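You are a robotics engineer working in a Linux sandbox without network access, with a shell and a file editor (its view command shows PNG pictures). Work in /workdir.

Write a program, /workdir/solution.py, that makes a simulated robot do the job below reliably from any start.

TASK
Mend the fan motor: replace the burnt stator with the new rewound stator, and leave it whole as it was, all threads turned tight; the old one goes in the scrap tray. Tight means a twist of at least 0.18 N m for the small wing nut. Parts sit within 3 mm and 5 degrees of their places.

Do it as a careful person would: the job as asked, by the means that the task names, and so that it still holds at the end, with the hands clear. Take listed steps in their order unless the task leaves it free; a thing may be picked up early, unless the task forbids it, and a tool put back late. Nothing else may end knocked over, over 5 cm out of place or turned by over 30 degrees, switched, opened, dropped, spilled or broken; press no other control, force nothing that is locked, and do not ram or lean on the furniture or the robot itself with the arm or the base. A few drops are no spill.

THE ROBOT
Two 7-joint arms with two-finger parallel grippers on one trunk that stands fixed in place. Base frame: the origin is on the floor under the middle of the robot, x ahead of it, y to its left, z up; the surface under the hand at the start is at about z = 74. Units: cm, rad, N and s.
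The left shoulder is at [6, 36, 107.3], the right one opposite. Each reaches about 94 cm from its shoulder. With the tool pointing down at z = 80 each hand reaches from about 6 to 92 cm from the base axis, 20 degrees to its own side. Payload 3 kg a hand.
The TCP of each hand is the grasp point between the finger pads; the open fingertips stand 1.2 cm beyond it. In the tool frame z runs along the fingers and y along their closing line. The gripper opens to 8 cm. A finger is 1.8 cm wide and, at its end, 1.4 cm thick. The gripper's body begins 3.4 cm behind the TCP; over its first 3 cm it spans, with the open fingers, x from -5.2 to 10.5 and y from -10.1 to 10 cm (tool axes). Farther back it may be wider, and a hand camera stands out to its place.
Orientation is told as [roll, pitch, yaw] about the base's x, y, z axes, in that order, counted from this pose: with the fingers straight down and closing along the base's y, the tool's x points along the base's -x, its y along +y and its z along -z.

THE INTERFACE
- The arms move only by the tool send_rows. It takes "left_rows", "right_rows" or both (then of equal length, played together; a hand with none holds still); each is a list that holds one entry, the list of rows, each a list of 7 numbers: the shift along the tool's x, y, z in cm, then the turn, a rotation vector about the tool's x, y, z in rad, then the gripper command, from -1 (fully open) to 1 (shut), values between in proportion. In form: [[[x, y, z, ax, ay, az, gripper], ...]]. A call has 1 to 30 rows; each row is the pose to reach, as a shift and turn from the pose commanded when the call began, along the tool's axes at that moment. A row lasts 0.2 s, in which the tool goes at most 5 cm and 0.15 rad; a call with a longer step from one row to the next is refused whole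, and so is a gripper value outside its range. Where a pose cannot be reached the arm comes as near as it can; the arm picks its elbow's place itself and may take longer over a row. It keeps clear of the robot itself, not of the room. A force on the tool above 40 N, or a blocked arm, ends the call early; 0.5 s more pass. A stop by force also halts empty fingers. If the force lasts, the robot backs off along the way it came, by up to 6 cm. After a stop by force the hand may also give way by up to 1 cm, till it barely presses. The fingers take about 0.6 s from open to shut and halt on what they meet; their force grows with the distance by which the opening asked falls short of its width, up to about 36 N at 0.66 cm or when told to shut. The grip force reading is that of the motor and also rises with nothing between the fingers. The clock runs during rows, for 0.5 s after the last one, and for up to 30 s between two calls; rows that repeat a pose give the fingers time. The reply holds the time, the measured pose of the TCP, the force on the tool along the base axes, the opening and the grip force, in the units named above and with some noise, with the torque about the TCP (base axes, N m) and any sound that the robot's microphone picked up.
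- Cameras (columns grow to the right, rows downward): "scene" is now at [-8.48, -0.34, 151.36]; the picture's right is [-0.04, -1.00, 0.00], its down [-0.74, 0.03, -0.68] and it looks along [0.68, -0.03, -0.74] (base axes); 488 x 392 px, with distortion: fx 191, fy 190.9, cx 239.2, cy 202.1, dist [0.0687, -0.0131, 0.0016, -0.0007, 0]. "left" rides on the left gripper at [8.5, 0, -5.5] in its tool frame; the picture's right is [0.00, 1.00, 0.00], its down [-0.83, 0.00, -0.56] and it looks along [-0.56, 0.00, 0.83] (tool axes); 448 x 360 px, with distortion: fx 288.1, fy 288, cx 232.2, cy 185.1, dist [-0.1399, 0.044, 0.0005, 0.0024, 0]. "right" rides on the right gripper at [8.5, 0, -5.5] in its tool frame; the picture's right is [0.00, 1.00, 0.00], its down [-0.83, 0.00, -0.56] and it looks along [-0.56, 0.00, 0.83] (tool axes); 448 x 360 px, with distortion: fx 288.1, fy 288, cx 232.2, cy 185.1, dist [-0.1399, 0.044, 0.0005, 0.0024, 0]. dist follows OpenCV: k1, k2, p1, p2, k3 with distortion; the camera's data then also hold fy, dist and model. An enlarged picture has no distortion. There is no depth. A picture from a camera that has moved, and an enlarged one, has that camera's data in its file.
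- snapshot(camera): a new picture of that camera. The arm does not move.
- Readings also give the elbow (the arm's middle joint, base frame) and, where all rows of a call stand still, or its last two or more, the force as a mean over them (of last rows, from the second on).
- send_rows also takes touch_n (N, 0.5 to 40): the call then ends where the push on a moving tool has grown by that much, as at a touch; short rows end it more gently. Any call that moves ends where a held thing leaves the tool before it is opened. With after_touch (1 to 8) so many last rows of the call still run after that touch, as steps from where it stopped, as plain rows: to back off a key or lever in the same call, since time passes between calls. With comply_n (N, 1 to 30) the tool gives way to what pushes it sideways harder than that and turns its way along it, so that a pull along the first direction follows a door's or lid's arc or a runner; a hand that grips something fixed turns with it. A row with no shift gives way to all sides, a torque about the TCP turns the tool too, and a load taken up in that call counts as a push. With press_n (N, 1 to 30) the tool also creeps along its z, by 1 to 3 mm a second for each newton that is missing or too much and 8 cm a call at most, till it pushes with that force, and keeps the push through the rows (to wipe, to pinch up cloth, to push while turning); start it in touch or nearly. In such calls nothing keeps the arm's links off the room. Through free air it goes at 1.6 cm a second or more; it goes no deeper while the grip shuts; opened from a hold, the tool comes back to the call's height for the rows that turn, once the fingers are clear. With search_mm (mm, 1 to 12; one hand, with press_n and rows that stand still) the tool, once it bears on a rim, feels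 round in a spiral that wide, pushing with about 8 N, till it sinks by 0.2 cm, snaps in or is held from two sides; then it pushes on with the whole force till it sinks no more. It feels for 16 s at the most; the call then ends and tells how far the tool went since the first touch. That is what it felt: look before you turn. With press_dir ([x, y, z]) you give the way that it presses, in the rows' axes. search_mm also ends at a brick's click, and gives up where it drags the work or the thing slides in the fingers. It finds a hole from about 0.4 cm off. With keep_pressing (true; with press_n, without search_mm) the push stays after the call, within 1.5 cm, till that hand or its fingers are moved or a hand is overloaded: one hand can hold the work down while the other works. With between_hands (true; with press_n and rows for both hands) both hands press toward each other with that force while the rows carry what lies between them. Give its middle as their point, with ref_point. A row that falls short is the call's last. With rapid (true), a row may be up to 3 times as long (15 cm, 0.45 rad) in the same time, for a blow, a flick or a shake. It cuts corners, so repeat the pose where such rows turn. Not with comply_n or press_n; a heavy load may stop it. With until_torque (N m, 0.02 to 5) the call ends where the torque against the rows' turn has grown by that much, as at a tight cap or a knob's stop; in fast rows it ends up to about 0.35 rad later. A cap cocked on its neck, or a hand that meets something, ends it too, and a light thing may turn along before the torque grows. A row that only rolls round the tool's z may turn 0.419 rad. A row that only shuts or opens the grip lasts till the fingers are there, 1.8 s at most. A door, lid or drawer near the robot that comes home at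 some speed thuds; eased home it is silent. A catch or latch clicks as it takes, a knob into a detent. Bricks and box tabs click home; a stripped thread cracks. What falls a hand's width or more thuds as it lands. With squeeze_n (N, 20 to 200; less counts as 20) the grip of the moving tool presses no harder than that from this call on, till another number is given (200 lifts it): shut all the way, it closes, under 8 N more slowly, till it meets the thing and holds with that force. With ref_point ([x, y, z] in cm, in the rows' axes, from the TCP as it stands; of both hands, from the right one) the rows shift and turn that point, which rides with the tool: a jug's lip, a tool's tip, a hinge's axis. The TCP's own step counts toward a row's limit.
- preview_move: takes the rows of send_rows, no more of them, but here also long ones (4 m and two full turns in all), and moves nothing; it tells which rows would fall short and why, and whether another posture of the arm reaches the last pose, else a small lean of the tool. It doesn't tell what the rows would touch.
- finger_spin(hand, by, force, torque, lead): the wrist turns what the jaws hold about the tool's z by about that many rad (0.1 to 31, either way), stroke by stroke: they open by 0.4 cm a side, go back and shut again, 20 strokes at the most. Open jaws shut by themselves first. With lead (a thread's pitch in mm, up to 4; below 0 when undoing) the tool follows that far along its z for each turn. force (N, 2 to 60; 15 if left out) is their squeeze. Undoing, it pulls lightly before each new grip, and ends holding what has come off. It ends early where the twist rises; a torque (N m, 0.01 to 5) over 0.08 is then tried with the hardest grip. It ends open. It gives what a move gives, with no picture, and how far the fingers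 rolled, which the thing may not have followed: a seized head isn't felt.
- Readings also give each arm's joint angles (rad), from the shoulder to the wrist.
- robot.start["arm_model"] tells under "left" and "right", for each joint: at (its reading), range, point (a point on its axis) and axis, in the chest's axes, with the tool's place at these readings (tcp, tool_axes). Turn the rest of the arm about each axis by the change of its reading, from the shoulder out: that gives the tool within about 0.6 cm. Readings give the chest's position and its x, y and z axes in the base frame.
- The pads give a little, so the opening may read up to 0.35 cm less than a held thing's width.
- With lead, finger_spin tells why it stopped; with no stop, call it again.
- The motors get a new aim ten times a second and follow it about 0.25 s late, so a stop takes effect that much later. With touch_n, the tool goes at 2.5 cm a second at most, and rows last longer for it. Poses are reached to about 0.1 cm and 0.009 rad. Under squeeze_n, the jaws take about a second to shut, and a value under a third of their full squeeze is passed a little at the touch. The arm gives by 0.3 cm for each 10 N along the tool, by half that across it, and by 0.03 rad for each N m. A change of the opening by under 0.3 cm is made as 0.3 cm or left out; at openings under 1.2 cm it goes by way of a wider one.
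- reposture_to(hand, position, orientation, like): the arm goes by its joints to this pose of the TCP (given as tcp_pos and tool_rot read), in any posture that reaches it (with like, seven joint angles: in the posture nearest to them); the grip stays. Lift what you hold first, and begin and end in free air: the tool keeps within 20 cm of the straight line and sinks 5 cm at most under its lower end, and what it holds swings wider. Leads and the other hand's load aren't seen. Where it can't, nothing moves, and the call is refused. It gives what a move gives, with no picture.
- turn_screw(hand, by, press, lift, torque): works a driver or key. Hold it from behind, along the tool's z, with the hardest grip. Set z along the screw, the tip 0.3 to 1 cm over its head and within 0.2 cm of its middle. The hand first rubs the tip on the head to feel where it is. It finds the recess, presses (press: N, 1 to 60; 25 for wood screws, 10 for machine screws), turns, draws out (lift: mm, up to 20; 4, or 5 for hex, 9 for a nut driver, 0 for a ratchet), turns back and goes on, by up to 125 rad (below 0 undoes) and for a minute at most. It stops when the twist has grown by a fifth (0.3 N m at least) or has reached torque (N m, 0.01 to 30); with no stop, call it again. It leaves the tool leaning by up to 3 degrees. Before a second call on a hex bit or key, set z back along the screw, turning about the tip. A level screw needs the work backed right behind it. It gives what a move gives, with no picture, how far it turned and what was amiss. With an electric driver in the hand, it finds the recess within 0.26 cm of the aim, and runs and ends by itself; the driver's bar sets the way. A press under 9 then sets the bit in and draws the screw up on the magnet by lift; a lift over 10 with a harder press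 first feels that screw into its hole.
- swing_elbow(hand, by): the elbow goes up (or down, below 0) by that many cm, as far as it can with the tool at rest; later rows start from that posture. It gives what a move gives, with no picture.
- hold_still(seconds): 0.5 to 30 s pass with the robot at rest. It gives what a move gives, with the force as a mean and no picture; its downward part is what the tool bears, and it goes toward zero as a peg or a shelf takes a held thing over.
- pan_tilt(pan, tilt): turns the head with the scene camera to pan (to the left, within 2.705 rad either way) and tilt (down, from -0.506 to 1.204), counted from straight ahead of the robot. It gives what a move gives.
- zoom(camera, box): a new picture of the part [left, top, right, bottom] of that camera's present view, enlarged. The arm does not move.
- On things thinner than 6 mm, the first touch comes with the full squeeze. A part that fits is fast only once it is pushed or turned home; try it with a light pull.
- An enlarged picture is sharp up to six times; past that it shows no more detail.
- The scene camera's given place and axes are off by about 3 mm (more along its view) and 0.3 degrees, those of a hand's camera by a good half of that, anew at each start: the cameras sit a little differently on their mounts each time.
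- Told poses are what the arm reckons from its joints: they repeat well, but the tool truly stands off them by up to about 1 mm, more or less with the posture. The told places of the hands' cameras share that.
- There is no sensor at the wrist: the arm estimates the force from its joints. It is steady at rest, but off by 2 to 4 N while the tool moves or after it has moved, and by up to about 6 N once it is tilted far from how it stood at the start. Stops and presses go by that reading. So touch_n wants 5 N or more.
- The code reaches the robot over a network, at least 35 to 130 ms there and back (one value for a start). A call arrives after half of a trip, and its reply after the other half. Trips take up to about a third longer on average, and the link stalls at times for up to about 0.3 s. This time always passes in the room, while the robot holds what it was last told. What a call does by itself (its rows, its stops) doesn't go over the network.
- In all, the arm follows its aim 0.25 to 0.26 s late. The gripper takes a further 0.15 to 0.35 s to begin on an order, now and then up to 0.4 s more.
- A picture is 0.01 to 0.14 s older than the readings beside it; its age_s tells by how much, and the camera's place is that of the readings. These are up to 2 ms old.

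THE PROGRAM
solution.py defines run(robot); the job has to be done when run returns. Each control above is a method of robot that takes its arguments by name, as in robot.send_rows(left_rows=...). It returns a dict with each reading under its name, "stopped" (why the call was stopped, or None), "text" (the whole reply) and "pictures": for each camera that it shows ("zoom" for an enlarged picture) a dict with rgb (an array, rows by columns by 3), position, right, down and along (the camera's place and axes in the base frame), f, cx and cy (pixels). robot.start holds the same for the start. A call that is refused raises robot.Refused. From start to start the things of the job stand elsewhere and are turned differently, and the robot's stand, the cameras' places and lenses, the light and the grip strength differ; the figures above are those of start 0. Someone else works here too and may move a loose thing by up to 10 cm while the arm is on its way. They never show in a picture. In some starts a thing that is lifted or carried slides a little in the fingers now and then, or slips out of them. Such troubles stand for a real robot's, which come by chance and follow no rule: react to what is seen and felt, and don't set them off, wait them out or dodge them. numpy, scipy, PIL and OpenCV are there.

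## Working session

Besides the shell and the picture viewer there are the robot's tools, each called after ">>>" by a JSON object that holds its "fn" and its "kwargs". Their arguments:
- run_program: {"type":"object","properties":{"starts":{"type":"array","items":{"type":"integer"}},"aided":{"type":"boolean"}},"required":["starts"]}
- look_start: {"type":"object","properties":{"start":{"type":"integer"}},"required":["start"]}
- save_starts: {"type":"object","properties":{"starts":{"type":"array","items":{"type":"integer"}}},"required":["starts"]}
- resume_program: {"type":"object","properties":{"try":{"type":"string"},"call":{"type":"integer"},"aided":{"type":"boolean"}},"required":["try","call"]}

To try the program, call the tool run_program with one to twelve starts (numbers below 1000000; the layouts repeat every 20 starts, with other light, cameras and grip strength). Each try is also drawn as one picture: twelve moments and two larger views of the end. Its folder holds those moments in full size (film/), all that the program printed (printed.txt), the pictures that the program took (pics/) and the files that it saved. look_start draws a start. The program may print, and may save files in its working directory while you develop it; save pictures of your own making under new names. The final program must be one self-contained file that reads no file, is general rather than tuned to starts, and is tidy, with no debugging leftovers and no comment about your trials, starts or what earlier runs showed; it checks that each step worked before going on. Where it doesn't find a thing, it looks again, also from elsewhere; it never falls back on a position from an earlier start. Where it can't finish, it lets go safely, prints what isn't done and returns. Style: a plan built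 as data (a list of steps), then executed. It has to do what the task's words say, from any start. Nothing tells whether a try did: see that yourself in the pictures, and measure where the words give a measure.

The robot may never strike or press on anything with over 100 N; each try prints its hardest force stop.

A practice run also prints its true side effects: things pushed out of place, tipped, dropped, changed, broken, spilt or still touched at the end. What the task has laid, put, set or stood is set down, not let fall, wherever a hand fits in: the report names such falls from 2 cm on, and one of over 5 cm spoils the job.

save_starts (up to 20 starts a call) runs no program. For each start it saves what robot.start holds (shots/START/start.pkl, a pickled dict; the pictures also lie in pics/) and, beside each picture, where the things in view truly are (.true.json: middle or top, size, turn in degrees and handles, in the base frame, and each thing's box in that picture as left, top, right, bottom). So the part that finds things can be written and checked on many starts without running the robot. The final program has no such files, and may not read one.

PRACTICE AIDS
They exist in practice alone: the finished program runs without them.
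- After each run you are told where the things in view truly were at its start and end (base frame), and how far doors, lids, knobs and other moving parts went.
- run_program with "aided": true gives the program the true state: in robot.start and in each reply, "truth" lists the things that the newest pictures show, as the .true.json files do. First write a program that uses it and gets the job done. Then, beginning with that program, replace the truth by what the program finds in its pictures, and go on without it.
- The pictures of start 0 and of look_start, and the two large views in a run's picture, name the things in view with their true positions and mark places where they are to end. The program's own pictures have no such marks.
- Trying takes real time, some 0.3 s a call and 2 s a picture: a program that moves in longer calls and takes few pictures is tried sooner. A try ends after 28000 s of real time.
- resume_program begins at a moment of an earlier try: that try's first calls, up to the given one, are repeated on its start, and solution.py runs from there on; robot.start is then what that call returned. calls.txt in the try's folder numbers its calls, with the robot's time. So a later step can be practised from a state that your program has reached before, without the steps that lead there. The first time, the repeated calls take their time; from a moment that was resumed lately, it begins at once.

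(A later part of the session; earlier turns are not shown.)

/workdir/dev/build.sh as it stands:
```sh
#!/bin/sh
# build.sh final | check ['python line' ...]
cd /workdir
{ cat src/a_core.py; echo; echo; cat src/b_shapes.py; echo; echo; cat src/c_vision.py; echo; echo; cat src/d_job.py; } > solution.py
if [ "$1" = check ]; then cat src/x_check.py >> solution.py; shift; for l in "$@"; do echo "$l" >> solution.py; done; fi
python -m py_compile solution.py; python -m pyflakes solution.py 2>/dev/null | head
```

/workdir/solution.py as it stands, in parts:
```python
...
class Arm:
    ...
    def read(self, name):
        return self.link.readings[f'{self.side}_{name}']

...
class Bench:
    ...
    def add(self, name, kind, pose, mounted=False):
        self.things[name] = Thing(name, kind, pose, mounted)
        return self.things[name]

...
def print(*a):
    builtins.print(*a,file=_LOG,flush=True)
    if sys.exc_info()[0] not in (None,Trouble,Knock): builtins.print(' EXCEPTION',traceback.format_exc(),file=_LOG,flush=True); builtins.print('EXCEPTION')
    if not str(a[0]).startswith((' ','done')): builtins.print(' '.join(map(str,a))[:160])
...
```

```bash
cd /workdir; awk '/done: 12 /,/done: 13 /' runs/056_start106/log.txt | cut -c1-230 | head -60; awk '/done: 9 /,/done: 10 /' runs/056_start68/log.txt | cut -c1-230 | head -70
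```

```text
done: 12 tumble second nut t=614.5 calls=433
   choose second nut right yaw 100 -> [ -7.12 -18.94  73.97] yaw 70 0.2s
   #104 624.8 r measure nut ok 0.71 p=[ 45.56 -27.55  74.02] yaw 9 tilt 0.7 d=[-0.02 -0.05 -0.04] 0.1s w=4.61 ERR [0.06 0.05 0.02] yaw 0.4 truetilt 0
   #105 626.6 r measure nut ok 0.69 p=[ 45.53 -27.52  74.  ] yaw 9 tilt 0.9 d=[-0.03  0.03 -0.02] 0.2s w=4.61 ERR [0.03 0.08 0.  ] yaw 0.2 truetilt 0
   #106 634.2 r measure nut ok 0.61 p=[ 45.44 -27.49  76.97] yaw 10 tilt 0.4 d=[ 0.02 -0.   -0.03] 0.3s w=3.31 ERR [-0.06  0.11 -0.01] yaw 0.9 truetilt 0
 INJECTED tumble [([-4.2, -19.2, 0.7], 90)]
   #108 649.7 r spot nut ok 0.65 p=[ 49.77 -18.52  74.73] yaw 89 tilt 97.8 d=[0.57 0.08 0.76] 2.8s w=7.99 ERR [ 0.11 -0.03 -0.07] yaw -68.8 truetilt 90
  FOUND second nut rel=[ -3.75 -18.46   0.76] r=18.8 tilt 98 mounted False
   upright second nut right p=[ 49.28 -19.6   75.43] yaw 66 lean -30 open 4.5 0.2s
   #109 660.6 r measure nut NONE 0.32 p=[ 50.72 -16.49  73.25] yaw 83 tilt 98.1 d=[ 0.95  2.03 -1.48] 0.4s w=4.61 ERR [ 0.92  2.07 -1.55] yaw -74.9 truetilt 90 BAD
   #111 660.6 r spot nut ok 0.64 p=[ 49.57 -18.8   74.77] yaw -110 tilt 89.0 d=[ 0.37 -1.8   0.81] 2.6s w=4.61 ERR [-0.08 -0.33  0.11] yaw -87.9 truetilt 90
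  FOUND second nut rel=[ -3.95 -18.74   0.81] r=19.2 tilt 89 mounted False
   upright second nut right p=[ 47.55 -20.54  75.64] yaw -113 lean 40 open 2.2 0.3s
   #112 673.5 r measure nut ok 0.72 p=[ 49.64 -18.54  74.68] yaw -107 tilt 88.5 d=[ 0.07  0.26 -0.09] 0.3s w=4.61 ERR [ 0.   -0.08  0.03] yaw -85.0 truetilt 90
   upright second nut right p=[ 49.19 -19.65  75.53] yaw -112 lean 30 open 4.5 0.3s
      683.8 r [('touch_n', 6)] p=[ 49.1  -19.62  75.51] yaw=-112.0 F=[ 0.3 -0.6 -0.7] w=4.61 stopped in row 14 (right hand): the force on the tool changed by as much as was asked; the
  ODD second nut tilt 89 lean 30 askew 58 line [0.96 0.28 0.  ] w=3.17
   #113 687.7 r measure nut ok 0.67 p=[ 49.62 -18.57  77.63] yaw -113 tilt 90.2 d=[ 0.01  0.02 -0.03] 0.1s w=3.17 ERR [-0.02 -0.01 -0.07] yaw -90.0 truetilt 90
   upright second nut right p=[ 43.6  -19.    75.78] yaw 45 lean -30 open 4.7 0.0s
tumble second nut: the right arm fell short by 0.5 cm and 13 degrees
      PREVIEW right hand would fall short: row 2 (row 2: joint 6 at its end (1 is at the shoulder); short by 3.8 cm and 0.0 rad; another posture of the arm reaches 
   upright second nut right p=[ 43.6  -19.    75.78] yaw 90 lean -30 open 4.7 0.0s
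      701.5 r [] p=[ 43.67 -18.85  78.29] yaw=83.9 F=[0.  1.8 1.3] w=0.0 stopped in row 12 (right hand): the held thing left the tool; the commanded pose is now th
tumble second nut: the second nut slipped in the fingers
   #115 711.6 r spot nut ok 0.62 p=[ 43.95 -19.08  73.98] yaw 118 tilt 2.8 d=[ 0.35 -0.08  0.02] 2.4s w=7.99 ERR [ 0.05  0.02 -0.02] yaw -0.5 truetilt 0
  FOUND second nut rel=[ -9.57 -19.02   0.02] r=21.3 tilt 0 mounted False
      HOME right [-0.01 -0.62 -0.1   2.74 -0.07  1.02 -0.05]
   choose second nut right yaw 28 -> [ -7.12 -18.94  73.97] yaw 28 0.2s
   #116 731.6 r measure nut ok 0.59 p=[ 43.97 -19.12  74.03] yaw 118 tilt 0.9 d=[ 0.02 -0.04  0.05] 0.2s w=7.99 ERR [ 0.07 -0.02  0.03] yaw -0.1 truetilt 0
 RIGHTED [([-9.6, -19.0, 0.9], 0)]
done: 13 tumble second nut t=731.6 calls=504
done: 9 tumble second nut t=356.5 calls=268
   choose second nut right yaw 32 -> [ -8.27 -17.8   74.01] yaw 32 0.1s
   #74 364.9 r measure nut ok 0.65 p=[ 64.1  -18.89  74.01] yaw -58 tilt 0.6 d=[-0.03 -0.01  0.07] 0.1s w=4.6 ERR [0.1  0.01 0.01] yaw 0.3 truetilt 0
   #75 366.6 r measure nut ok 0.61 p=[ 64.03 -18.92  74.02] yaw -58 tilt 0.6 d=[-0.07 -0.04  0.01] 0.1s w=4.6 ERR [ 0.03 -0.02  0.02] yaw 0.1 truetilt 0
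   #76 375.5 r measure nut ok 0.59 p=[ 64.1  -18.96  76.84] yaw -58 tilt 0.4 d=[ 0.06  0.   -0.05] 0.2s w=3.33 ERR [ 0.1   0.04 -0.03] yaw -0.2 truetilt 0
 INJECTED tumble [([-11.1, -12.5, 0.6], 118)]
      HOME right [ 0.41 -0.7  -0.53  2.73 -0.37  1.07  0.18]
   #78 394.5 l spot nut ok 0.60 p=[32.25 -1.79 74.95] yaw -166 tilt 119.3 d=[0.25 0.81 0.94] 2.7s w=7.98 ERR [ 0.01 -0.06 -0.07] yaw 1.8 truetilt 118
  FOUND second nut rel=[-11.22 -11.79   0.94] r=16.3 tilt 119 mounted False
      HOME left [-0.01 -0.62 -0.11  2.74 -0.07  1.02 -0.07]
   upright second nut right p=[32.54 -3.21 75.5 ] yaw 102 lean -30 open 4.6 0.2s
   #79 407.4 r measure nut ok 0.70 p=[32.2  -1.67 74.91] yaw -168 tilt 118.0 d=[-0.05  0.12 -0.04] 0.4s w=4.6 ERR [-0.02  0.05 -0.09] yaw 0.4 truetilt 118
      HOME right [ 0.55 -0.77 -0.64  2.72 -0.48  1.12  0.28]
   upright second nut right p=[32.52 -3.1  75.51] yaw 102 lean -30 open 4.6 0.2s
      426.2 r [('touch_n', 6)] p=[32.53 -3.06 75.52] yaw=102.9 F=[ 0.6 -1.2  2.8] w=4.6 stopped in row 12 (right hand): the force on the tool changed by as much as was asked; the
  ODD second nut tilt 118 lean -30 askew 88 line [1.   0.   0.01] w=3.3
   #80 430.0 r measure nut ok 0.78 p=[32.16 -1.63 77.9 ] yaw -168 tilt 117.3 d=[0.01 0.05 0.03] 0.4s w=3.3 ERR [ 0.04  0.09 -0.02] yaw -0.1 truetilt 118
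      PREVIEW right hand would fall short: row 1, 2, 3, 4 (row 1: joint 1, 6 at its end (1 is at the shoulder); short by 0.5 cm and 0.262 rad; another posture of th
      PREVIEW right hand would fall short: row 1, 2, 3, 4 (row 1: joint 1, 6 at its end (1 is at the shoulder); short by 0.5 cm and 0.209 rad; another posture of th
      PREVIEW right hand would fall short: row 1, 2, 3, 4 (row 1: joint 1, 6 at its end (1 is at the shoulder); short by 0.4 cm and 0.279 rad; another posture of th
      PREVIEW right hand would fall short: row 1, 2, 3, 4, 5 (row 1: joint 1, 6 at its end (1 is at the shoulder); short by 1.3 cm and 0.105 rad; another posture of
      PREVIEW right hand would fall short: row 1, 2, 3, 4 (row 1: joint 1, 6 at its end (1 is at the shoulder); short by 0.4 cm and 0.262 rad; another posture of th
      PREVIEW right hand would fall short: row 1, 2, 3, 4, 5 (row 1: joint 1, 6 at its end (1 is at the shoulder); short by 0.3 cm and 0.07 rad; another posture of 
      PREVIEW right hand would fall short: row 1, 2, 3, 4, 5, 6 (row 1: joint 1, 6 at its end (1 is at the shoulder); short by 0.4 cm and 0.052 rad; another posture
      PREVIEW right hand would fall short: row 2, 3, 4, 5, 6 (row 2: joint 1, 6 at its end (1 is at the shoulder); short by 7.9 cm and 0.663 rad; another posture of
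      PREVIEW right hand would fall short: row 1, 2, 3, 4 (row 1: joint 1, 6 at its end (1 is at the shoulder); short by 0.6 cm and 0.209 rad; another posture of th
      PREVIEW right hand would fall short: row 1, 2, 3, 4 (row 1: joint 1, 6 at its end (1 is at the shoulder); short by 0.4 cm and 0.297 rad; another posture of th
      PREVIEW right hand would fall short: row 2, 3, 4, 5 (row 2: joint 1, 6 at its end (1 is at the shoulder); short by 4.5 cm and 0.576 rad; another posture of th
      PREVIEW right hand would fall short: row 1, 2, 3, 4, 5, 6 (row 1: joint 1, 6 at its end (1 is at the shoulder); short by 0.6 cm and 0.07 rad; another posture 
      PREVIEW right hand would fall short: row 1, 2, 3, 4 (row 1: joint 1, 6 at its end (1 is at the shoulder); short by 0.5 cm and 0.157 rad; another posture of th
      PREVIEW right hand would fall short: row 1, 2, 3, 4, 5 (row 1: joint 1, 6 at its end (1 is at the shoulder); short by 0.7 cm and 0.052 rad; another posture of
      PREVIEW right hand would fall short: row 2, 3, 4, 5 (row 2: joint 1, 6 at its end (1 is at the shoulder); short by 8.6 cm and 0.733 rad; another posture of th
      PREVIEW right hand would fall short: row 1, 2, 3, 4, 5 (row 1: joint 1, 6 at its end (1 is at the shoulder); short by 0.9 cm and 0.07 rad; no clear posture re
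      PREVIEW right hand would fall short: row 1, 2, 3, 4, 6 (row 1: joint 1, 6 at its end (1 is at the shoulder); short by 0.4 cm and 0.279 rad; another posture of
      PREVIEW right hand would fall short: row 1, 2, 3 (row 1: joint 1, 6 at its end (1 is at the shoulder); short by 2.2 cm and 0.419 rad; another posture of the a
      PREVIEW right hand would fall short: row 1, 2, 3, 4 (row 1: joint 1, 6 at its end (1 is at the shoulder); short by 1.4 cm and 0.262 rad; another posture of th
      PREVIEW right hand would fall short: row 2, 3, 4, 5, 6 (row 2: joint 1, 6 at its end (1 is at the shoulder); short by 7.4 cm and 0.698 rad; another posture of
      PREVIEW right hand would fall short: row 1, 2, 3, 4 (row 1: joint 1, 6 at its end (1 is at the shoulder); short by 0.5 cm and 0.297 rad; another posture of th
      PREVIEW right hand would fall short: row 1, 2, 3, 4 (row 1: joint 1, 6 at its end (1 is at the shoulder); short by 1.3 cm and 0.209 rad; another posture of th
      PREVIEW right hand would fall short: row 1, 2, 3, 4 (row 1: joint 1, 6 at its end (1 is at the shoulder); short by 1.0 cm and 0.14 rad; another posture of the
      PREVIEW right hand would fall short: row 1, 2, 3, 4, 5 (row 1: joint 1, 6 at its end (1 is at the shoulder); short by 0.8 cm and 0.209 rad; another posture of
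      PREVIEW right hand would fall short: row 1, 2, 3, 4, 5 (row 1: joint 1, 6 at its end (1 is at the shoulder); short by 0.5 cm and 0.157 rad; another posture of
      PREVIEW right hand would fall short: row 1, 2 (row 1: joint 1, 6 at its end (1 is at the shoulder); short by 6.2 cm and 0.82 rad; another posture of the arm r
      PREVIEW right hand would fall short: row 1, 2, 3 (row 1: joint 1, 6 at its end (1 is at the shoulder); short by 3.0 cm and 0.367 rad; another posture of the a
      PREVIEW right hand would fall short: row 2, 3, 4, 5, 6 (row 2: joint 1, 6 at its end (1 is at the shoulder); short by 5.5 cm and 0.524 rad; another posture of
      PREVIEW right hand would fall short: row 1, 2, 3 (row 1: joint 1, 6 at its end (1 is at the shoulder); short by 3.4 cm and 0.332 rad; another posture of the a
      PREVIEW right hand would fall short: row 1, 2, 3 (row 1: joint 1, 6 at its end (1 is at the shoulder); short by 3.3 cm and 0.279 rad; another posture of the a
      PREVIEW right hand would fall short: row 1, 2, 3, 4, 5 (row 1: joint 1, 6 at its end (1 is at the shoulder); short by 0.6 cm and 0.209 rad; another posture of
      PREVIEW right hand would fall short: row 1, 2, 3, 4, 5 (row 1: joint 1, 6 at its end (1 is at the shoulder); short by 0.6 cm and 0.209 rad; another posture of
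      PREVIEW right hand would fall short: row 1, 2, 3 (row 1: joint 1, 6 at its end (1 is at the shoulder); short by 2.1 cm and 0.454 rad; another posture of the a
      PREVIEW right hand would fall short: row 1, 2, 3, 4 (row 1: joint 1, 6 at its end (1 is at the shoulder); short by 1.1 cm and 0.367 rad; another posture of th
      PREVIEW right hand would fall short: row 1, 2, 3, 4, 5 (row 1: joint 1, 6 at its end (1 is at the shoulder); short by 0.6 cm and 0.14 rad; another posture of 
      PREVIEW right hand would fall short: row 1, 2, 3, 4 (row 1: joint 1, 6 at its end (1 is at the shoulder); short by 1.3 cm and 0.279 rad; another posture of th
tumble second nut: no hand has room to set the second nut right
   upright second nut right p=[35.2  -7.8  75.88] yaw -90 lean 55 open 4.8 0.0s
   #82 453.9 r spot nut ok 0.62 p=[35.19 -7.85 74.01] yaw -3 tilt 1.0 d=[-0.01 -0.05 -0.  ] 2.5s w=7.98 ERR [-0.01 -0.05  0.01] yaw -0.6 truetilt 0
  FOUND second nut rel=[ -8.28 -17.85  -0.  ] r=19.7 tilt 0 mounted False
      HOME right [-0.01 -0.62 -0.1   2.74 -0.07  1.02 -0.06]
   choose second nut right yaw 87 -> [ -8.27 -17.8   74.01] yaw 87 0.2s
   #83 469.2 r measure nut ok 0.62 p=[35.3  -7.78 73.77] yaw 177 tilt 0.5 d=[ 0.11  0.07 -0.23] 0.2s w=7.98 ERR [ 0.1   0.02 -0.23] yaw -1.1 truetilt 0
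 RIGHTED [([-8.3, -17.8, 0.9], 0)]
done: 10 tumble second nut t=469.2 calls=369
```

```bash
cd /workdir; dev/build.sh final; cp solution.py /tmp/final_057.py; rm -rf /tmp/src_057; cp -r src /tmp/src_057; wc -l solution.py; awk 'length>150' solution.py | wc -l; python - <<'EOF'
import re,ast
s=open('/workdir/solution.py').read()
t=ast.parse(s)
names=set()
for n in ast.walk(t):
    if isinstance(n,(ast.FunctionDef,ast.ClassDef)): names.add(n.name)
for n in t.body:
    if isinstance(n,ast.Assign):
        for x in ast.walk(n.targets[0]):
            if isinstance(x,ast.Name): names.add(x.id)
print([n for n in names if len(re.findall(r'\b'+n+r'\b',s))<2])
EOF
grep -n "open(\|pickle\|truth\|sleep" solution.py
```

```text
1929 solution.py
0
['__matmul__']
```

>>> {"fn": "run_program", "kwargs": {"starts": [112,113,114,115,116,117,118,119,120,121,122,123]}}

```text
start 112: the program ran to its end; ended at 1402 s after 1086 calls; force stops 1, the hardest at 40 N; side effects: none; picture: runs/057_start112/film.png
truly, at the start (base frame, cm): rewound stator middle [48.9, 17.4, 79.8], turned 15.0 degrees; top cover middle [54.4, 0.0, 81.7], turned -90.0 degrees; clip-on capacitor middle [52.6, -1.5, 86.8], turned -120.0 degrees; small wing nut middle [61.5, 0.0, 83.4], turned -90.0 degrees; small wing nut middle [49.5, 6.9, 83.4], turned -90.0 degrees; small wing nut middle [49.5, -6.9, 83.4], turned -90.0 degrees; burnt stator middle [53.5, 0.0, 82.8], turned -90.0 degrees; scrap top [58.5, -32.0, 74.4], turned -90.0 degrees; stator rest block middle [58.5, 30.0, 75.3], turned -90.0 degrees; motor leaflet middle [80.2, 4.1, 87.3], turned -87.0 degrees; motor housing middle [53.5, 0.0, 80.0], turned -90.0 degrees; scrap tray middle [58.5, -32.0, 75.5],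 turned -90.0 degrees
truly, at the end (base frame, cm): rewound stator middle [53.6, 0.1, 82.8], turned 12.0 degrees; top cover middle [54.6, 0.0, 81.7], turned -95.0 degrees; clip-on capacitor middle [52.6, -1.4, 86.8], turned -125.0 degrees; small wing nut middle [61.6, -0.6, 83.4], turned -5.0 degrees; small wing nut middle [50.2, 7.3, 83.4], turned 111.0 degrees; burnt stator middle [58.4, -32.1, 80.2], turned -178.0 degrees; scrap top [58.5, -32.0, 74.4], turned -90.0 degrees; scrap tray middle [58.5, -32.0, 75.5], turned -90.0 degrees; stator rest block middle [58.5, 30.0, 75.3], turned -90.0 degrees
done: prepare
done: discover leaflet
done: survey motor
done: survey bench
done: note turn capacitor
done: take off capacitor
done: slacken second nut
done: slacken first nut
done: slacken third nut
done: unscrew third nut
done: unscrew first nut
done: unscrew second nut
done: take off cover
done: take off thrust ring
done: pull off bearing
done: scrap burnt stator
done: fit rewound stator
push on bearing: the bearing does not sit in its place
done: push on bearing
done: fit thrust ring
done: move clear first nut
done: move clear second nut
done: move clear third nut
done: move clear capacitor
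done: fit cover
done: screw on second nut
done: screw on first nut
done: screw on third nut
done: tighten third nut
done: tighten first nut
done: tighten second nut
done: tighten second nut
done: tighten first nut
done: tighten third nut
done: fit capacitor
done: clear hands

start 113: the program ran to its end; ended at 1380 s after 1045 calls; force stops 1, the hardest at 40 N; side effects: none; picture: runs/057_start113/film.png
truly, at the start (base frame, cm): rewound stator middle [46.8, 28.0, 81.7], turned -86.0 degrees; top cover middle [54.4, 0.0, 81.7], turned -90.0 degrees; clip-on capacitor middle [52.6, -1.5, 86.8], turned -120.0 degrees; small wing nut middle [61.5, 0.0, 83.4], turned -90.0 degrees; small wing nut middle [49.5, 6.9, 83.4], turned -90.0 degrees; small wing nut middle [49.5, -6.9, 83.4], turned -90.0 degrees; burnt stator middle [53.5, 0.0, 82.8], turned -90.0 degrees; scrap top [58.5, -32.0, 74.4], turned -90.0 degrees; stator rest block middle [46.8, 28.0, 75.3], turned -86.0 degrees; motor housing middle [53.5, 0.0, 80.0], turned -90.0 degrees; scrap tray middle [58.5, -32.0, 75.5], turned -90.0 degrees; motor leaflet middle [82.7, -1.5, 87.3], turned -79.0 degrees
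truly, at the end (base frame, cm): rewound stator middle [53.5, -0.4, 82.8], turned -93.0 degrees; top cover middle [54.4, -0.4, 81.7], turned -91.0 degrees; clip-on capacitor middle [52.6, -1.9, 86.8], turned -120.0 degrees; small wing nut middle [61.5, -0.5, 83.4], turned -2.0 degrees; small wing nut middle [49.6, 6.6, 83.4], turned 109.0 degrees; small wing nut middle [49.4, -7.2, 83.4], turned 54.0 degrees; burnt stator middle [58.5, -32.1, 80.2], turned -31.0 degrees; scrap top [58.5, -32.0, 74.4], turned -90.0 degrees; stator rest block middle [46.8, 28.0, 75.3], turned -86.0 degrees; scrap tray middle [58.5, -32.0, 75.5], turned -90.0 degrees
done: prepare
done: discover leaflet
done: survey motor
done: survey bench
done: note turn capacitor
done: take off capacitor
done: slacken second nut
done: slacken first nut
slacken third nut: the right arm stopped: stopped in row 1 (right hand): the force on the tool passed its limit at 40 N (the readings are from
done: slacken third nut
done: unscrew third nut
done: unscrew first nut
done: unscrew second nut
done: take off cover
take off thrust ring: the thrust ring slipped in the fingers
done: take off thrust ring
done: pull off bearing
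done: scrap burnt stator
done: fit rewound stator
done: push on bearing
done: fit thrust ring
done: move clear first nut
done: move clear second nut
done: move clear third nut
done: move clear capacitor
done: fit cover
done: screw on second nut
done: screw on first nut
done: screw on third nut
done: tighten third nut
tighten first nut: the right arm fell short by 1.3 cm and 1 degrees
done: tighten first nut
done: tighten second nut
done: tighten second nut
done: tighten first nut
done: tighten third nut
done: fit capacitor
done: clear hands

start 114: the program ran to its end; ended at 1182 s after 922 calls; force stops 0; side effects: none; picture: runs/057_start114/film.png
truly, at the start (base frame, cm): rewound stator middle [66.6, 11.9, 79.8], turned -105.0 degrees; top cover middle [59.4, -5.0, 81.7], turned -90.0 degrees; clip-on capacitor middle [57.6, -6.5, 86.8], turned -120.0 degrees; small wing nut middle [66.5, -5.0, 83.4], turned -90.0 degrees; small wing nut middle [54.5, 1.9, 83.4], turned -90.0 degrees; small wing nut middle [54.5, -11.9, 83.4], turned -90.0 degrees; burnt stator middle [58.5, -5.0, 82.8], turned -90.0 degrees; scrap top [63.5, -37.0, 74.4], turned -90.0 degrees; stator rest block middle [63.5, 25.0, 75.3], turned -90.0 degrees; motor housing middle [58.5, -5.0, 80.0], turned -90.0 degrees; scrap tray middle [63.5, -37.0, 75.5], turned -90.0 degrees; motor leaflet middle [89.4, 3.6, 87.3], turned -93.0 degrees
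truly, at the end (base frame, cm): rewound stator middle [58.4, -4.9, 82.8], turned -106.0 degrees; top cover middle [59.3, -5.0, 81.7], turned -94.0 degrees; clip-on capacitor middle [57.4, -6.3, 86.8], turned -124.0 degrees; small wing nut middle [66.4, -5.4, 83.4], turned 0.0 degrees; small wing nut middle [54.8, 2.3, 83.4], turned 110.0 degrees; small wing nut middle [54.0, -11.5, 83.4], turned 53.0 degrees; burnt stator middle [63.5, -37.2, 80.2], turned 169.0 degrees; scrap top [63.5, -37.0, 74.4], turned -90.0 degrees; scrap tray middle [63.5, -37.0, 75.5], turned -90.0 degrees; stator rest block middle [63.5, 25.0, 75.3], turned -90.0 degrees
done: prepare
done: discover leaflet
done: survey motor
done: survey bench
done: note turn capacitor
done: take off capacitor
done: slacken second nut
done: slacken first nut
done: slacken third nut
done: unscrew third nut
done: unscrew first nut
done: unscrew second nut
done: take off cover
done: take off thrust ring
done: pull off bearing
done: scrap burnt stator
done: fit rewound stator
done: push on bearing
done: fit thrust ring
done: move clear first nut
done: move clear second nut
done: move clear third nut
done: move clear capacitor
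done: fit cover
done: screw on second nut
done: screw on first nut
done: screw on third nut
done: tighten third nut
done: tighten first nut
done: tighten second nut
done: tighten second nut
done: tighten first nut
done: tighten third nut
done: fit capacitor
done: clear hands

start 115: the program ran to its end; ended at 1256 s after 902 calls; force stops 0; side effects: none; picture: runs/057_start115/film.png
truly, at the start (base frame, cm): rewound stator middle [49.9, 18.6, 79.8], turned -49.0 degrees; top cover middle [59.4, 0.0, 81.7], turned -90.0 degrees; clip-on capacitor middle [57.6, -1.5, 86.8], turned -120.0 degrees; small wing nut middle [66.5, 0.0, 83.4], turned -90.0 degrees; small wing nut middle [54.5, -6.9, 83.4], turned -90.0 degrees; burnt stator middle [58.5, 0.0, 82.8], turned -90.0 degrees; scrap top [63.5, -32.0, 74.4], turned -90.0 degrees; stator rest block middle [63.5, 30.0, 75.3], turned -90.0 degrees; scrap tray middle [63.5, -32.0, 75.5], turned -90.0 degrees; motor housing middle [58.5, 0.0, 80.0], turned -90.0 degrees; motor leaflet middle [89.7, -0.7, 87.3], turned -91.0 degrees
truly, at the end (base frame, cm): rewound stator middle [58.4, 0.0, 82.8], turned -50.0 degrees; top cover middle [59.4, 0.0, 81.7], turned -94.0 degrees; clip-on capacitor middle [57.5, -1.4, 86.8], turned -123.0 degrees; small wing nut middle [66.4, -0.5, 83.4], turned -4.0 degrees; small wing nut middle [54.0, -6.6, 83.4], turned 49.0 degrees; burnt stator middle [63.7, -32.1, 80.2], turned 166.0 degrees; scrap top [63.5, -32.0, 74.4], turned -90.0 degrees; scrap tray middle [63.5, -32.0, 75.5], turned -90.0 degrees; stator rest block middle [63.5, 30.0, 75.3], turned -90.0 degrees
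done: prepare
done: discover leaflet
done: survey motor
done: survey bench
done: note turn capacitor
done: take off capacitor
done: slacken second nut
done: slacken first nut
done: slacken third nut
done: unscrew third nut
done: unscrew first nut
done: unscrew second nut
done: take off cover
done: take off thrust ring
done: pull off bearing
done: scrap burnt stator
done: fit rewound stator
done: push on bearing
done: fit thrust ring
done: move clear first nut
done: move clear second nut
done: move clear third nut
done: move clear capacitor
done: fit cover
done: screw on second nut
done: screw on first nut
done: screw on third nut
done: tighten third nut
done: tighten first nut
done: tighten second nut
done: tighten second nut
done: tighten first nut
done: tighten third nut
done: fit capacitor
done: clear hands

start 116: the program ran to its end; ended at 1347 s after 989 calls; force stops 0; side effects: none; picture: runs/057_start116/film.png
truly, at the start (base frame, cm): rewound stator middle [57.5, 21.5, 79.8], turned 177.0 degrees; top cover middle [44.5, 5.0, 81.7], turned -90.0 degrees; clip-on capacitor middle [42.6, 3.5, 86.8], turned -120.0 degrees; small wing nut middle [51.5, 5.0, 83.4], turned -90.0 degrees; small wing nut middle [39.5, 11.9, 83.4], turned -90.0 degrees; small wing nut middle [39.5, -1.9, 83.4], turned -90.0 degrees; burnt stator middle [43.5, 5.0, 82.8], turned -90.0 degrees; scrap top [48.5, -27.0, 74.4], turned -90.0 degrees; motor leaflet middle [75.6, 11.5, 87.3], turned -86.0 degrees; stator rest block middle [48.5, 35.0, 75.3], turned -90.0 degrees; scrap tray middle [48.5, -27.0, 75.5], turned -90.0 degrees; motor housing middle [43.5, 5.0, 80.0], turned -90.0 degrees
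truly, at the end (base frame, cm): rewound stator middle [43.5, 5.0, 82.8], turned 179.0 degrees; top cover middle [44.5, 5.0, 81.7], turned -91.0 degrees; clip-on capacitor middle [42.7, 3.5, 86.8], turned -121.0 degrees; small wing nut middle [51.5, 4.8, 83.4], turned 6.0 degrees; small wing nut middle [39.7, 12.1, 83.4], turned 115.0 degrees; small wing nut middle [39.3, -1.8, 83.4], turned 50.0 degrees; burnt stator middle [48.6, -27.2, 80.2], turned 47.0 degrees; scrap top [48.5, -27.0, 74.4], turned -90.0 degrees; stator rest block middle [48.5, 35.0, 75.3], turned -90.0 degrees; scrap tray middle [48.5, -27.0, 75.5], turned -90.0 degrees; motor housing middle [43.5, 5.0, 80.0], turned -92.0 degrees
done: prepare
done: discover leaflet
done: survey motor
done: survey bench
done: note turn capacitor
done: take off capacitor
done: slacken second nut
done: slacken first nut
done: slacken third nut
done: unscrew third nut
done: unscrew first nut
done: unscrew second nut
done: take off cover
done: take off thrust ring
done: pull off bearing
done: scrap burnt stator
done: fit rewound stator
push on bearing: the bearing slipped in the fingers
done: push on bearing
done: fit thrust ring
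done: move clear first nut
done: move clear second nut
done: move clear third nut
done: move clear capacitor
done: fit cover
done: screw on second nut
done: screw on first nut
done: screw on third nut
done: tighten third nut
done: tighten first nut
done: tighten second nut
done: tighten second nut
done: tighten first nut
done: tighten third nut
done: fit capacitor
done: clear hands

start 117: the program ran to its end; ended at 900 s after 659 calls; force stops 0; side effects: none; picture: runs/057_start117/film.png
truly, at the start (base frame, cm): rewound stator middle [44.5, 16.0, 79.8], turned 26.0 degrees; top cover middle [54.4, -5.0, 81.7], turned -90.0 degrees; clip-on capacitor middle [52.6, -6.5, 86.8], turned -120.0 degrees; small wing nut middle [61.5, -5.0, 83.4], turned -90.0 degrees; small wing nut middle [49.5, 1.9, 83.4], turned -90.0 degrees; small wing nut middle [49.5, -11.9, 83.4], turned -90.0 degrees; burnt stator middle [53.5, -5.0, 82.8], turned -90.0 degrees; scrap top [58.5, -37.0, 74.4], turned -90.0 degrees; scrap tray middle [58.5, -37.0, 75.5], turned -90.0 degrees; stator rest block middle [58.5, 25.0, 75.3], turned -90.0 degrees; motor housing middle [53.5, -5.0, 80.0], turned -90.0 degrees
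truly, at the end (base frame, cm): rewound stator middle [53.5, -4.9, 82.8], turned 33.0 degrees; top cover middle [54.5, -4.9, 81.7], turned -90.0 degrees; clip-on capacitor middle [46.4, 32.5, 76.6], turned -91.0 degrees; small wing nut middle [63.1, -21.7, 74.9], turned 82.0 degrees; small wing nut middle [49.6, 21.5, 74.9], turned 50.0 degrees; small wing nut middle [43.6, -21.8, 74.9], turned 107.0 degrees; burnt stator middle [58.6, -37.0, 80.2], turned 177.0 degrees; scrap top [58.5, -37.0, 74.4], turned -90.0 degrees; stator rest block middle [58.5, 25.0, 75.3], turned -90.0 degrees; scrap tray middle [58.5, -37.0, 75.5], turned -90.0 degrees; motor housing middle [53.5, -4.8, 80.0], turned -90.0 degrees
done: prepare
done: discover leaflet
done: survey motor
done: survey bench
done: note turn capacitor
done: take off capacitor
done: slacken second nut
done: slacken first nut
done: slacken third nut
done: unscrew third nut
done: unscrew first nut
done: unscrew second nut
done: take off cover
done: take off thrust ring
done: pull off bearing
done: scrap burnt stator
done: fit rewound stator
done: push on bearing
done: fit thrust ring
done: move clear first nut
done: move clear second nut
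done: move clear third nut
done: move clear capacitor
done: fit cover
screw on second nut: the second nut slipped in the fingers
screw on second nut: the fingers missed the second nut
screw on second nut: the left arm fell short by 15.2 cm and 21 degrees
screw on second nut: the left arm fell short by 12.2 cm and 19 degrees
screw on second nut: the left arm fell short by 11.9 cm and 19 degrees
screw on second nut: the left arm fell short by 11.5 cm and 19 degrees
screw on second nut: the left arm fell short by 11.2 cm and 19 degrees
screw on second nut: the left arm fell short by 10.9 cm and 19 degrees
screw on second nut: the left arm fell short by 10.5 cm and 19 degrees
clear hands: the left arm fell short by 10.3 cm and 19 degrees
Not done: screw on second nut; screw on first nut; screw on third nut; tighten third nut; tighten first nut; tighten second nut; tighten second nut; tighten first nut; tighten third nut; fit capacitor; clear hands

start 118: the program ran to its end; ended at 1296 s after 988 calls; force stops 0; side effects: none; picture: runs/057_start118/film.png
truly, at the start (base frame, cm): rewound stator middle [64.9, 7.2, 79.8], turned 164.0 degrees; top cover middle [54.4, -10.0, 81.7], turned -90.0 degrees; clip-on capacitor middle [52.6, -11.5, 86.8], turned -120.0 degrees; small wing nut middle [61.5, -10.0, 83.4], turned -90.0 degrees; small wing nut middle [49.5, -16.9, 83.4], turned -90.0 degrees; scrap top [58.5, -42.0, 74.4], turned -90.0 degrees; stator rest block middle [58.5, 20.0, 75.3], turned -90.0 degrees; scrap tray middle [58.5, -42.0, 75.5], turned -90.0 degrees; motor housing middle [53.5, -10.0, 80.0], turned -90.0 degrees; motor leaflet middle [85.1, -13.4, 87.3], turned -89.0 degrees
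truly, at the end (base frame, cm): rewound stator middle [53.6, -10.0, 82.8], turned 164.0 degrees; top cover middle [54.5, -10.0, 81.7], turned -91.0 degrees; clip-on capacitor middle [52.7, -11.5, 86.8], turned -120.0 degrees; small wing nut middle [61.6, -10.1, 83.4], turned -8.0 degrees; small wing nut middle [49.5, -16.9, 83.4], turned 57.0 degrees; burnt stator middle [58.6, -42.0, 80.2], turned -172.0 degrees; scrap top [58.5, -42.0, 74.4], turned -90.0 degrees; scrap tray middle [58.5, -42.0, 75.5], turned -90.0 degrees; stator rest block middle [58.5, 20.0, 75.3], turned -90.0 degrees; motor housing middle [53.6, -10.0, 80.0], turned -91.0 degrees
done: prepare
done: discover leaflet
done: survey motor
done: survey bench
done: note turn capacitor
done: take off capacitor
done: slacken second nut
done: slacken first nut
done: slacken third nut
done: unscrew third nut
done: unscrew first nut
done: unscrew second nut
done: take off cover
take off thrust ring: the thrust ring slipped in the fingers
done: take off thrust ring
done: pull off bearing
done: scrap burnt stator
done: fit rewound stator
done: push on bearing
done: fit thrust ring
done: move clear first nut
done: move clear second nut
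done: move clear third nut
done: move clear capacitor
done: fit cover
done: screw on second nut
done: screw on first nut
done: screw on third nut
done: tighten third nut
done: tighten first nut
done: tighten second nut
done: tighten second nut
done: tighten first nut
done: tighten third nut
fit capacitor: the capacitor slipped in the fingers
done: fit capacitor
done: clear hands

start 119: the program ran to its end; ended at 1305 s after 932 calls; force stops 0; side effects: none; picture: runs/057_start119/film.png
truly, at the start (base frame, cm): rewound stator middle [44.2, 16.5, 79.8], turned 175.0 degrees; top cover middle [44.4, 0.0, 81.7], turned -90.0 degrees; clip-on capacitor middle [42.6, -1.5, 86.8], turned -120.0 degrees; small wing nut middle [51.5, 0.0, 83.4], turned -90.0 degrees; small wing nut middle [39.5, 6.9, 83.4], turned -90.0 degrees; small wing nut middle [39.5, -6.9, 83.4], turned -90.0 degrees; burnt stator middle [43.5, 0.0, 82.8], turned -90.0 degrees; scrap top [48.5, -32.0, 74.4], turned -90.0 degrees; scrap tray middle [48.5, -32.0, 75.5], turned -90.0 degrees; stator rest block middle [48.5, 30.0, 75.3], turned -90.0 degrees; motor leaflet middle [74.4, 6.6, 87.3], turned -94.0 degrees; motor housing middle [43.5, 0.0, 80.0], turned -90.0 degrees
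truly, at the end (base frame, cm): rewound stator middle [43.8, 0.1, 82.8], turned 179.0 degrees; top cover middle [44.7, 0.1, 81.7], turned -92.0 degrees; clip-on capacitor middle [42.9, -1.4, 86.8], turned -122.0 degrees; small wing nut middle [51.7, -0.2, 83.4], turned -12.0 degrees; small wing nut middle [40.1, 7.2, 83.4], turned 112.0 degrees; small wing nut middle [39.5, -6.6, 83.4], turned 50.0 degrees; burnt stator middle [48.5, -32.1, 80.2], turned 31.0 degrees; scrap top [48.5, -32.0, 74.4], turned -90.0 degrees; scrap tray middle [48.5, -32.0, 75.5], turned -90.0 degrees; stator rest block middle [48.5, 30.0, 75.3], turned -90.0 degrees
done: prepare
done: discover leaflet
done: survey motor
done: survey bench
done: note turn capacitor
done: take off capacitor
done: slacken second nut
done: slacken first nut
done: slacken third nut
done: unscrew third nut
done: unscrew first nut
done: unscrew second nut
done: take off cover
done: take off thrust ring
done: pull off bearing
done: scrap burnt stator
done: fit rewound stator
done: push on bearing
done: fit thrust ring
done: move clear first nut
done: move clear second nut
done: move clear third nut
done: move clear capacitor
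done: fit cover
done: screw on second nut
done: screw on first nut
done: screw on third nut
done: tighten third nut
done: tighten first nut
done: tighten second nut
done: tighten second nut
done: tighten first nut
done: tighten third nut
done: fit capacitor
done: clear hands

start 120: the program ran to its end; ended at 1345 s after 950 calls; force stops 0; side effects: none; picture: runs/057_start120/film.png
truly, at the start (base frame, cm): rewound stator middle [66.0, 24.3, 81.7], turned -101.0 degrees; top cover middle [49.4, -5.0, 81.7], turned -90.0 degrees; clip-on capacitor middle [47.6, -6.5, 86.8], turned -120.0 degrees; small wing nut middle [56.5, -5.0, 83.4], turned -90.0 degrees; small wing nut middle [44.5, 1.9, 83.4], turned -90.0 degrees; small wing nut middle [44.5, -11.9, 83.4], turned -90.0 degrees; burnt stator middle [48.5, -5.0, 82.8], turned -90.0 degrees; scrap top [53.5, -37.0, 74.4], turned -90.0 degrees; motor housing middle [48.5, -5.0, 80.0], turned -90.0 degrees; scrap tray middle [53.5, -37.0, 75.5], turned -90.0 degrees; motor leaflet middle [75.1, -11.3, 87.3], turned -85.0 degrees; stator rest block middle [66.0, 24.3, 75.3], turned -101.0 degrees
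truly, at the end (base frame, cm): rewound stator middle [48.3, -4.9, 82.8], turned -105.0 degrees; top cover middle [49.2, -4.9, 81.7], turned -92.0 degrees; clip-on capacitor middle [47.4, -6.4, 86.8], turned -122.0 degrees; small wing nut middle [56.3, -5.2, 83.4], turned -7.0 degrees; small wing nut middle [44.5, 2.2, 83.4], turned 117.0 degrees; small wing nut middle [44.1, -11.7, 83.4], turned 44.0 degrees; burnt stator middle [53.7, -37.0, 80.2], turned -163.0 degrees; scrap top [53.5, -37.0, 74.4], turned -90.0 degrees; scrap tray middle [53.5, -37.0, 75.5], turned -90.0 degrees; stator rest block middle [66.0, 24.3, 75.3], turned -101.0 degrees; motor housing middle [48.3, -4.9, 80.0], turned -92.0 degrees
done: prepare
done: discover leaflet
done: survey motor
done: survey bench
done: note turn capacitor
done: take off capacitor
done: slacken second nut
done: slacken first nut
done: slacken third nut
done: unscrew third nut
done: unscrew first nut
done: unscrew second nut
take off cover: the cover slipped in the fingers
take off cover: the cover slipped in the fingers
done: take off cover
done: take off thrust ring
done: pull off bearing
done: scrap burnt stator
done: fit rewound stator
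done: push on bearing
done: fit thrust ring
done: move clear first nut
done: move clear second nut
done: move clear third nut
done: move clear capacitor
fit cover: the cover was not seen under the hand
fit cover: the cover slipped in the fingers
fit cover: the cover slipped in the fingers
done: fit cover
done: screw on second nut
done: screw on first nut
done: screw on third nut
done: tighten third nut
done: tighten first nut
done: tighten second nut
done: tighten second nut
done: tighten first nut
done: tighten third nut
done: fit capacitor
done: clear hands

start 121: the program ran to its end; ended at 1263 s after 936 calls; force stops 0; side effects: none; picture: runs/057_start121/film.png
truly, at the start (base frame, cm): rewound stator middle [40.8, 31.5, 79.8], turned -179.0 degrees; top cover middle [49.4, 10.0, 81.7], turned -90.0 degrees; clip-on capacitor middle [47.6, 8.5, 86.8], turned -120.0 degrees; small wing nut middle [56.5, 10.0, 83.4], turned -90.0 degrees; small wing nut middle [44.5, 16.9, 83.4], turned -90.0 degrees; small wing nut middle [44.5, 3.1, 83.4], turned -90.0 degrees; burnt stator middle [48.5, 10.0, 82.8], turned -90.0 degrees; scrap top [53.5, -22.0, 74.4], turned -90.0 degrees; stator rest block middle [53.5, 40.0, 75.3], turned -90.0 degrees; motor leaflet middle [79.1, 0.7, 87.3], turned -99.0 degrees; scrap tray middle [53.5, -22.0, 75.5], turned -90.0 degrees; motor housing middle [48.5, 10.0, 80.0], turned -90.0 degrees
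truly, at the end (base frame, cm): rewound stator middle [48.3, 9.9, 82.8], turned 180.0 degrees; top cover middle [49.3, 9.9, 81.7], turned -91.0 degrees; clip-on capacitor middle [47.4, 8.4, 86.8], turned -121.0 degrees; small wing nut middle [56.3, 9.8, 83.4], turned -2.0 degrees; small wing nut middle [44.4, 16.9, 83.4], turned 107.0 degrees; small wing nut middle [44.2, 3.1, 83.4], turned 57.0 degrees; burnt stator middle [53.6, -22.0, 80.2], turned -15.0 degrees; scrap top [53.5, -22.0, 74.4], turned -90.0 degrees; stator rest block middle [53.5, 40.0, 75.3], turned -90.0 degrees; scrap tray middle [53.5, -22.0, 75.5], turned -90.0 degrees; motor housing middle [48.3, 9.9, 80.0], turned -91.0 degrees
done: prepare
done: discover leaflet
done: survey motor
done: survey bench
done: note turn capacitor
done: take off capacitor
done: slacken second nut
done: slacken first nut
done: slacken third nut
done: unscrew third nut
done: unscrew first nut
done: unscrew second nut
done: take off cover
done: take off thrust ring
done: pull off bearing
done: scrap burnt stator
done: fit rewound stator
done: push on bearing
done: fit thrust ring
done: move clear first nut
done: move clear second nut
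done: move clear third nut
done: move clear capacitor
done: fit cover
done: screw on second nut
done: screw on first nut
done: screw on third nut
done: tighten third nut
done: tighten first nut
done: tighten second nut
done: tighten second nut
done: tighten first nut
done: tighten third nut
done: fit capacitor
done: clear hands

start 122: the program ran to its end; ended at 1190 s after 906 calls; force stops 0; side effects: none; picture: runs/057_start122/film.png
truly, at the start (base frame, cm): rewound stator middle [46.8, 30.9, 81.7], turned -105.0 degrees; top cover middle [54.5, 5.0, 81.7], turned -90.0 degrees; clip-on capacitor middle [52.6, 3.5, 86.8], turned -120.0 degrees; small wing nut middle [61.5, 5.0, 83.4], turned -90.0 degrees; small wing nut middle [49.5, 11.9, 83.4], turned -90.0 degrees; small wing nut middle [49.5, -1.9, 83.4], turned -90.0 degrees; burnt stator middle [53.5, 5.0, 82.8], turned -90.0 degrees; scrap top [58.5, -27.0, 74.4], turned -90.0 degrees; motor housing middle [53.5, 5.0, 80.0], turned -90.0 degrees; scrap tray middle [58.5, -27.0, 75.5], turned -90.0 degrees; stator rest block middle [46.8, 30.9, 75.3], turned -105.0 degrees; motor leaflet middle [82.8, 8.6, 87.3], turned -95.0 degrees
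truly, at the end (base frame, cm): rewound stator middle [53.5, 5.0, 82.8], turned -105.0 degrees; top cover middle [54.5, 5.0, 81.7], turned -91.0 degrees; clip-on capacitor middle [52.6, 3.5, 86.8], turned -121.0 degrees; small wing nut middle [61.5, 4.9, 83.4], turned -3.0 degrees; small wing nut middle [49.4, -1.9, 83.4], turned 56.0 degrees; burnt stator middle [58.6, -27.2, 80.2], turned 16.0 degrees; scrap top [58.5, -27.0, 74.4], turned -90.0 degrees; stator rest block middle [46.7, 30.9, 75.3], turned -105.0 degrees; scrap tray middle [58.5, -27.0, 75.5], turned -90.0 degrees
done: prepare
done: discover leaflet
done: survey motor
done: survey bench
done: note turn capacitor
done: take off capacitor
done: slacken second nut
done: slacken first nut
done: slacken third nut
done: unscrew third nut
done: unscrew first nut
done: unscrew second nut
done: take off cover
done: take off thrust ring
done: pull off bearing
done: scrap burnt stator
done: fit rewound stator
done: push on bearing
done: fit thrust ring
done: move clear first nut
done: move clear second nut
done: move clear third nut
done: move clear capacitor
done: fit cover
done: screw on second nut
done: screw on first nut
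done: screw on third nut
done: tighten third nut
done: tighten first nut
done: tighten second nut
done: tighten second nut
done: tighten first nut
done: tighten third nut
done: fit capacitor
done: clear hands

start 123: the program ran to its end; ended at 1347 s after 936 calls; force stops 1, the hardest at 40 N; side effects: none; picture: runs/057_start123/film.png
truly, at the start (base frame, cm): rewound stator middle [61.0, 21.8, 81.7], turned -83.0 degrees; top cover middle [59.4, -5.0, 81.7], turned -90.0 degrees; clip-on capacitor middle [57.6, -6.5, 86.8], turned -120.0 degrees; small wing nut middle [66.5, -5.0, 83.4], turned -90.0 degrees; small wing nut middle [54.5, 1.9, 83.4], turned -90.0 degrees; small wing nut middle [54.5, -11.9, 83.4], turned -90.0 degrees; burnt stator middle [58.5, -5.0, 82.8], turned -90.0 degrees; scrap top [63.5, -37.0, 74.4], turned -90.0 degrees; motor housing middle [58.5, -5.0, 80.0], turned -90.0 degrees; stator rest block middle [61.0, 21.8, 75.3], turned -83.0 degrees; scrap tray middle [63.5, -37.0, 75.5], turned -90.0 degrees
truly, at the end (base frame, cm): rewound stator middle [58.5, -4.6, 82.8], turned -91.0 degrees; top cover middle [59.5, -4.6, 81.7], turned -89.0 degrees; clip-on capacitor middle [57.6, -6.1, 86.8], turned -119.0 degrees; small wing nut middle [66.5, -4.5, 83.4], turned 5.0 degrees; small wing nut middle [54.4, 2.2, 83.4], turned 124.0 degrees; small wing nut middle [54.6, -11.6, 83.4], turned 51.0 degrees; burnt stator middle [63.6, -37.2, 80.2], turned 100.0 degrees; scrap top [63.5, -37.0, 74.4], turned -90.0 degrees; scrap tray middle [63.5, -37.0, 75.5], turned -90.0 degrees; stator rest block middle [60.9, 21.8, 75.3], turned -83.0 degrees
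done: prepare
done: discover leaflet
done: survey motor
done: survey bench
done: note turn capacitor
take off capacitor: the capacitor slipped in the fingers
done: take off capacitor
done: slacken second nut
done: slacken first nut
done: slacken third nut
done: unscrew third nut
done: unscrew first nut
done: unscrew second nut
done: take off cover
done: take off thrust ring
done: pull off bearing
done: scrap burnt stator
done: fit rewound stator
done: push on bearing
done: fit thrust ring
done: move clear first nut
done: move clear second nut
done: move clear third nut
done: move clear capacitor
done: fit cover
done: screw on second nut
screw on first nut: the right arm stopped: stopped in row 3 (right hand): the force on the tool passed its limit at 40 N (the readings are from
done: screw on first nut
done: screw on third nut
done: tighten third nut
done: tighten first nut
done: tighten second nut
done: tighten second nut
done: tighten first nut
done: tighten third nut
done: fit capacitor
done: clear hands
```

```bash
cd /workdir; ls runs/057_start117; tail -90 runs/057_start117/calls.txt | cut -c1-330
```

```text
calls.txt
film
film.png
pics
printed.txt
solution.py
570 787.6 s send_rows
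571 787.7 s zoom
572 789.5 s send_rows
573 789.5 s zoom
574 791.2 s send_rows
575 792.0 s send_rows
576 792.8 s send_rows
577 794.4 s send_rows
578 795.5 s send_rows
579 796.5 s send_rows
580 796.5 s zoom
581 797.5 s send_rows
582 798.7 s send_rows
583 799.6 s send_rows
584 800.6 s send_rows
585 800.6 s preview_move
586 807.0 s send_rows
587 810.0 s send_rows
588 810.0 s zoom
589 810.3 s zoom
590 813.0 s preview_move
591 813.4 s preview_move
592 820.0 s send_rows
593 823.3 s send_rows
594 824.0 s send_rows
595 824.1 s zoom
596 824.8 s preview_move
597 825.5 s send_rows
598 826.3 s send_rows
599 827.0 s send_rows
600 828.6 s send_rows
601 829.3 s send_rows
602 830.1 s send_rows
603 830.8 s send_rows
604 831.6 s send_rows
605 834.8 s send_rows
606 836.4 s send_rows
607 837.6 s send_rows
608 838.5 s send_rows
609 838.6 s zoom
610 839.5 s preview_move
611 840.4 s send_rows
612 842.6 s send_rows
613 843.5 s send_rows
614 846.1 s send_rows
615 847.6 s send_rows
616 848.9 s send_rows
617 850.1 s send_rows
618 850.1 s zoom
619 850.3 s zoom
620 853.1 s preview_move
621 853.9 s send_rows
622 860.5 s send_rows
623 862.6 s send_rows
624 863.5 s send_rows
625 863.6 s zoom
626 864.3 s preview_move
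627 865.0 s send_rows
628 866.6 s send_rows
629 867.4 s send_rows
630 868.1 s send_rows
631 868.9 s send_rows
632 872.0 s send_rows
633 873.9 s send_rows
634 875.0 s send_rows
635 876.0 s send_rows
636 876.0 s preview_move
637 877.2 s send_rows
638 879.7 s send_rows
639 880.7 s send_rows
640 883.6 s send_rows
641 884.7 s send_rows
642 885.9 s send_rows
643 886.7 s send_rows
644 887.4 s send_rows
645 888.4 s send_rows
646 889.1 s send_rows
647 889.9 s send_rows
648 891.0 s send_rows
649 891.8 s send_rows
650 892.5 s send_rows
651 893.5 s send_rows
652 894.2 s send_rows
653 895.0 s send_rows
654 895.8 s send_rows
655 896.5 s send_rows
656 897.4 s send_rows
657 898.1 s send_rows
658 898.9 s send_rows
659 899.6 s send_rows
```

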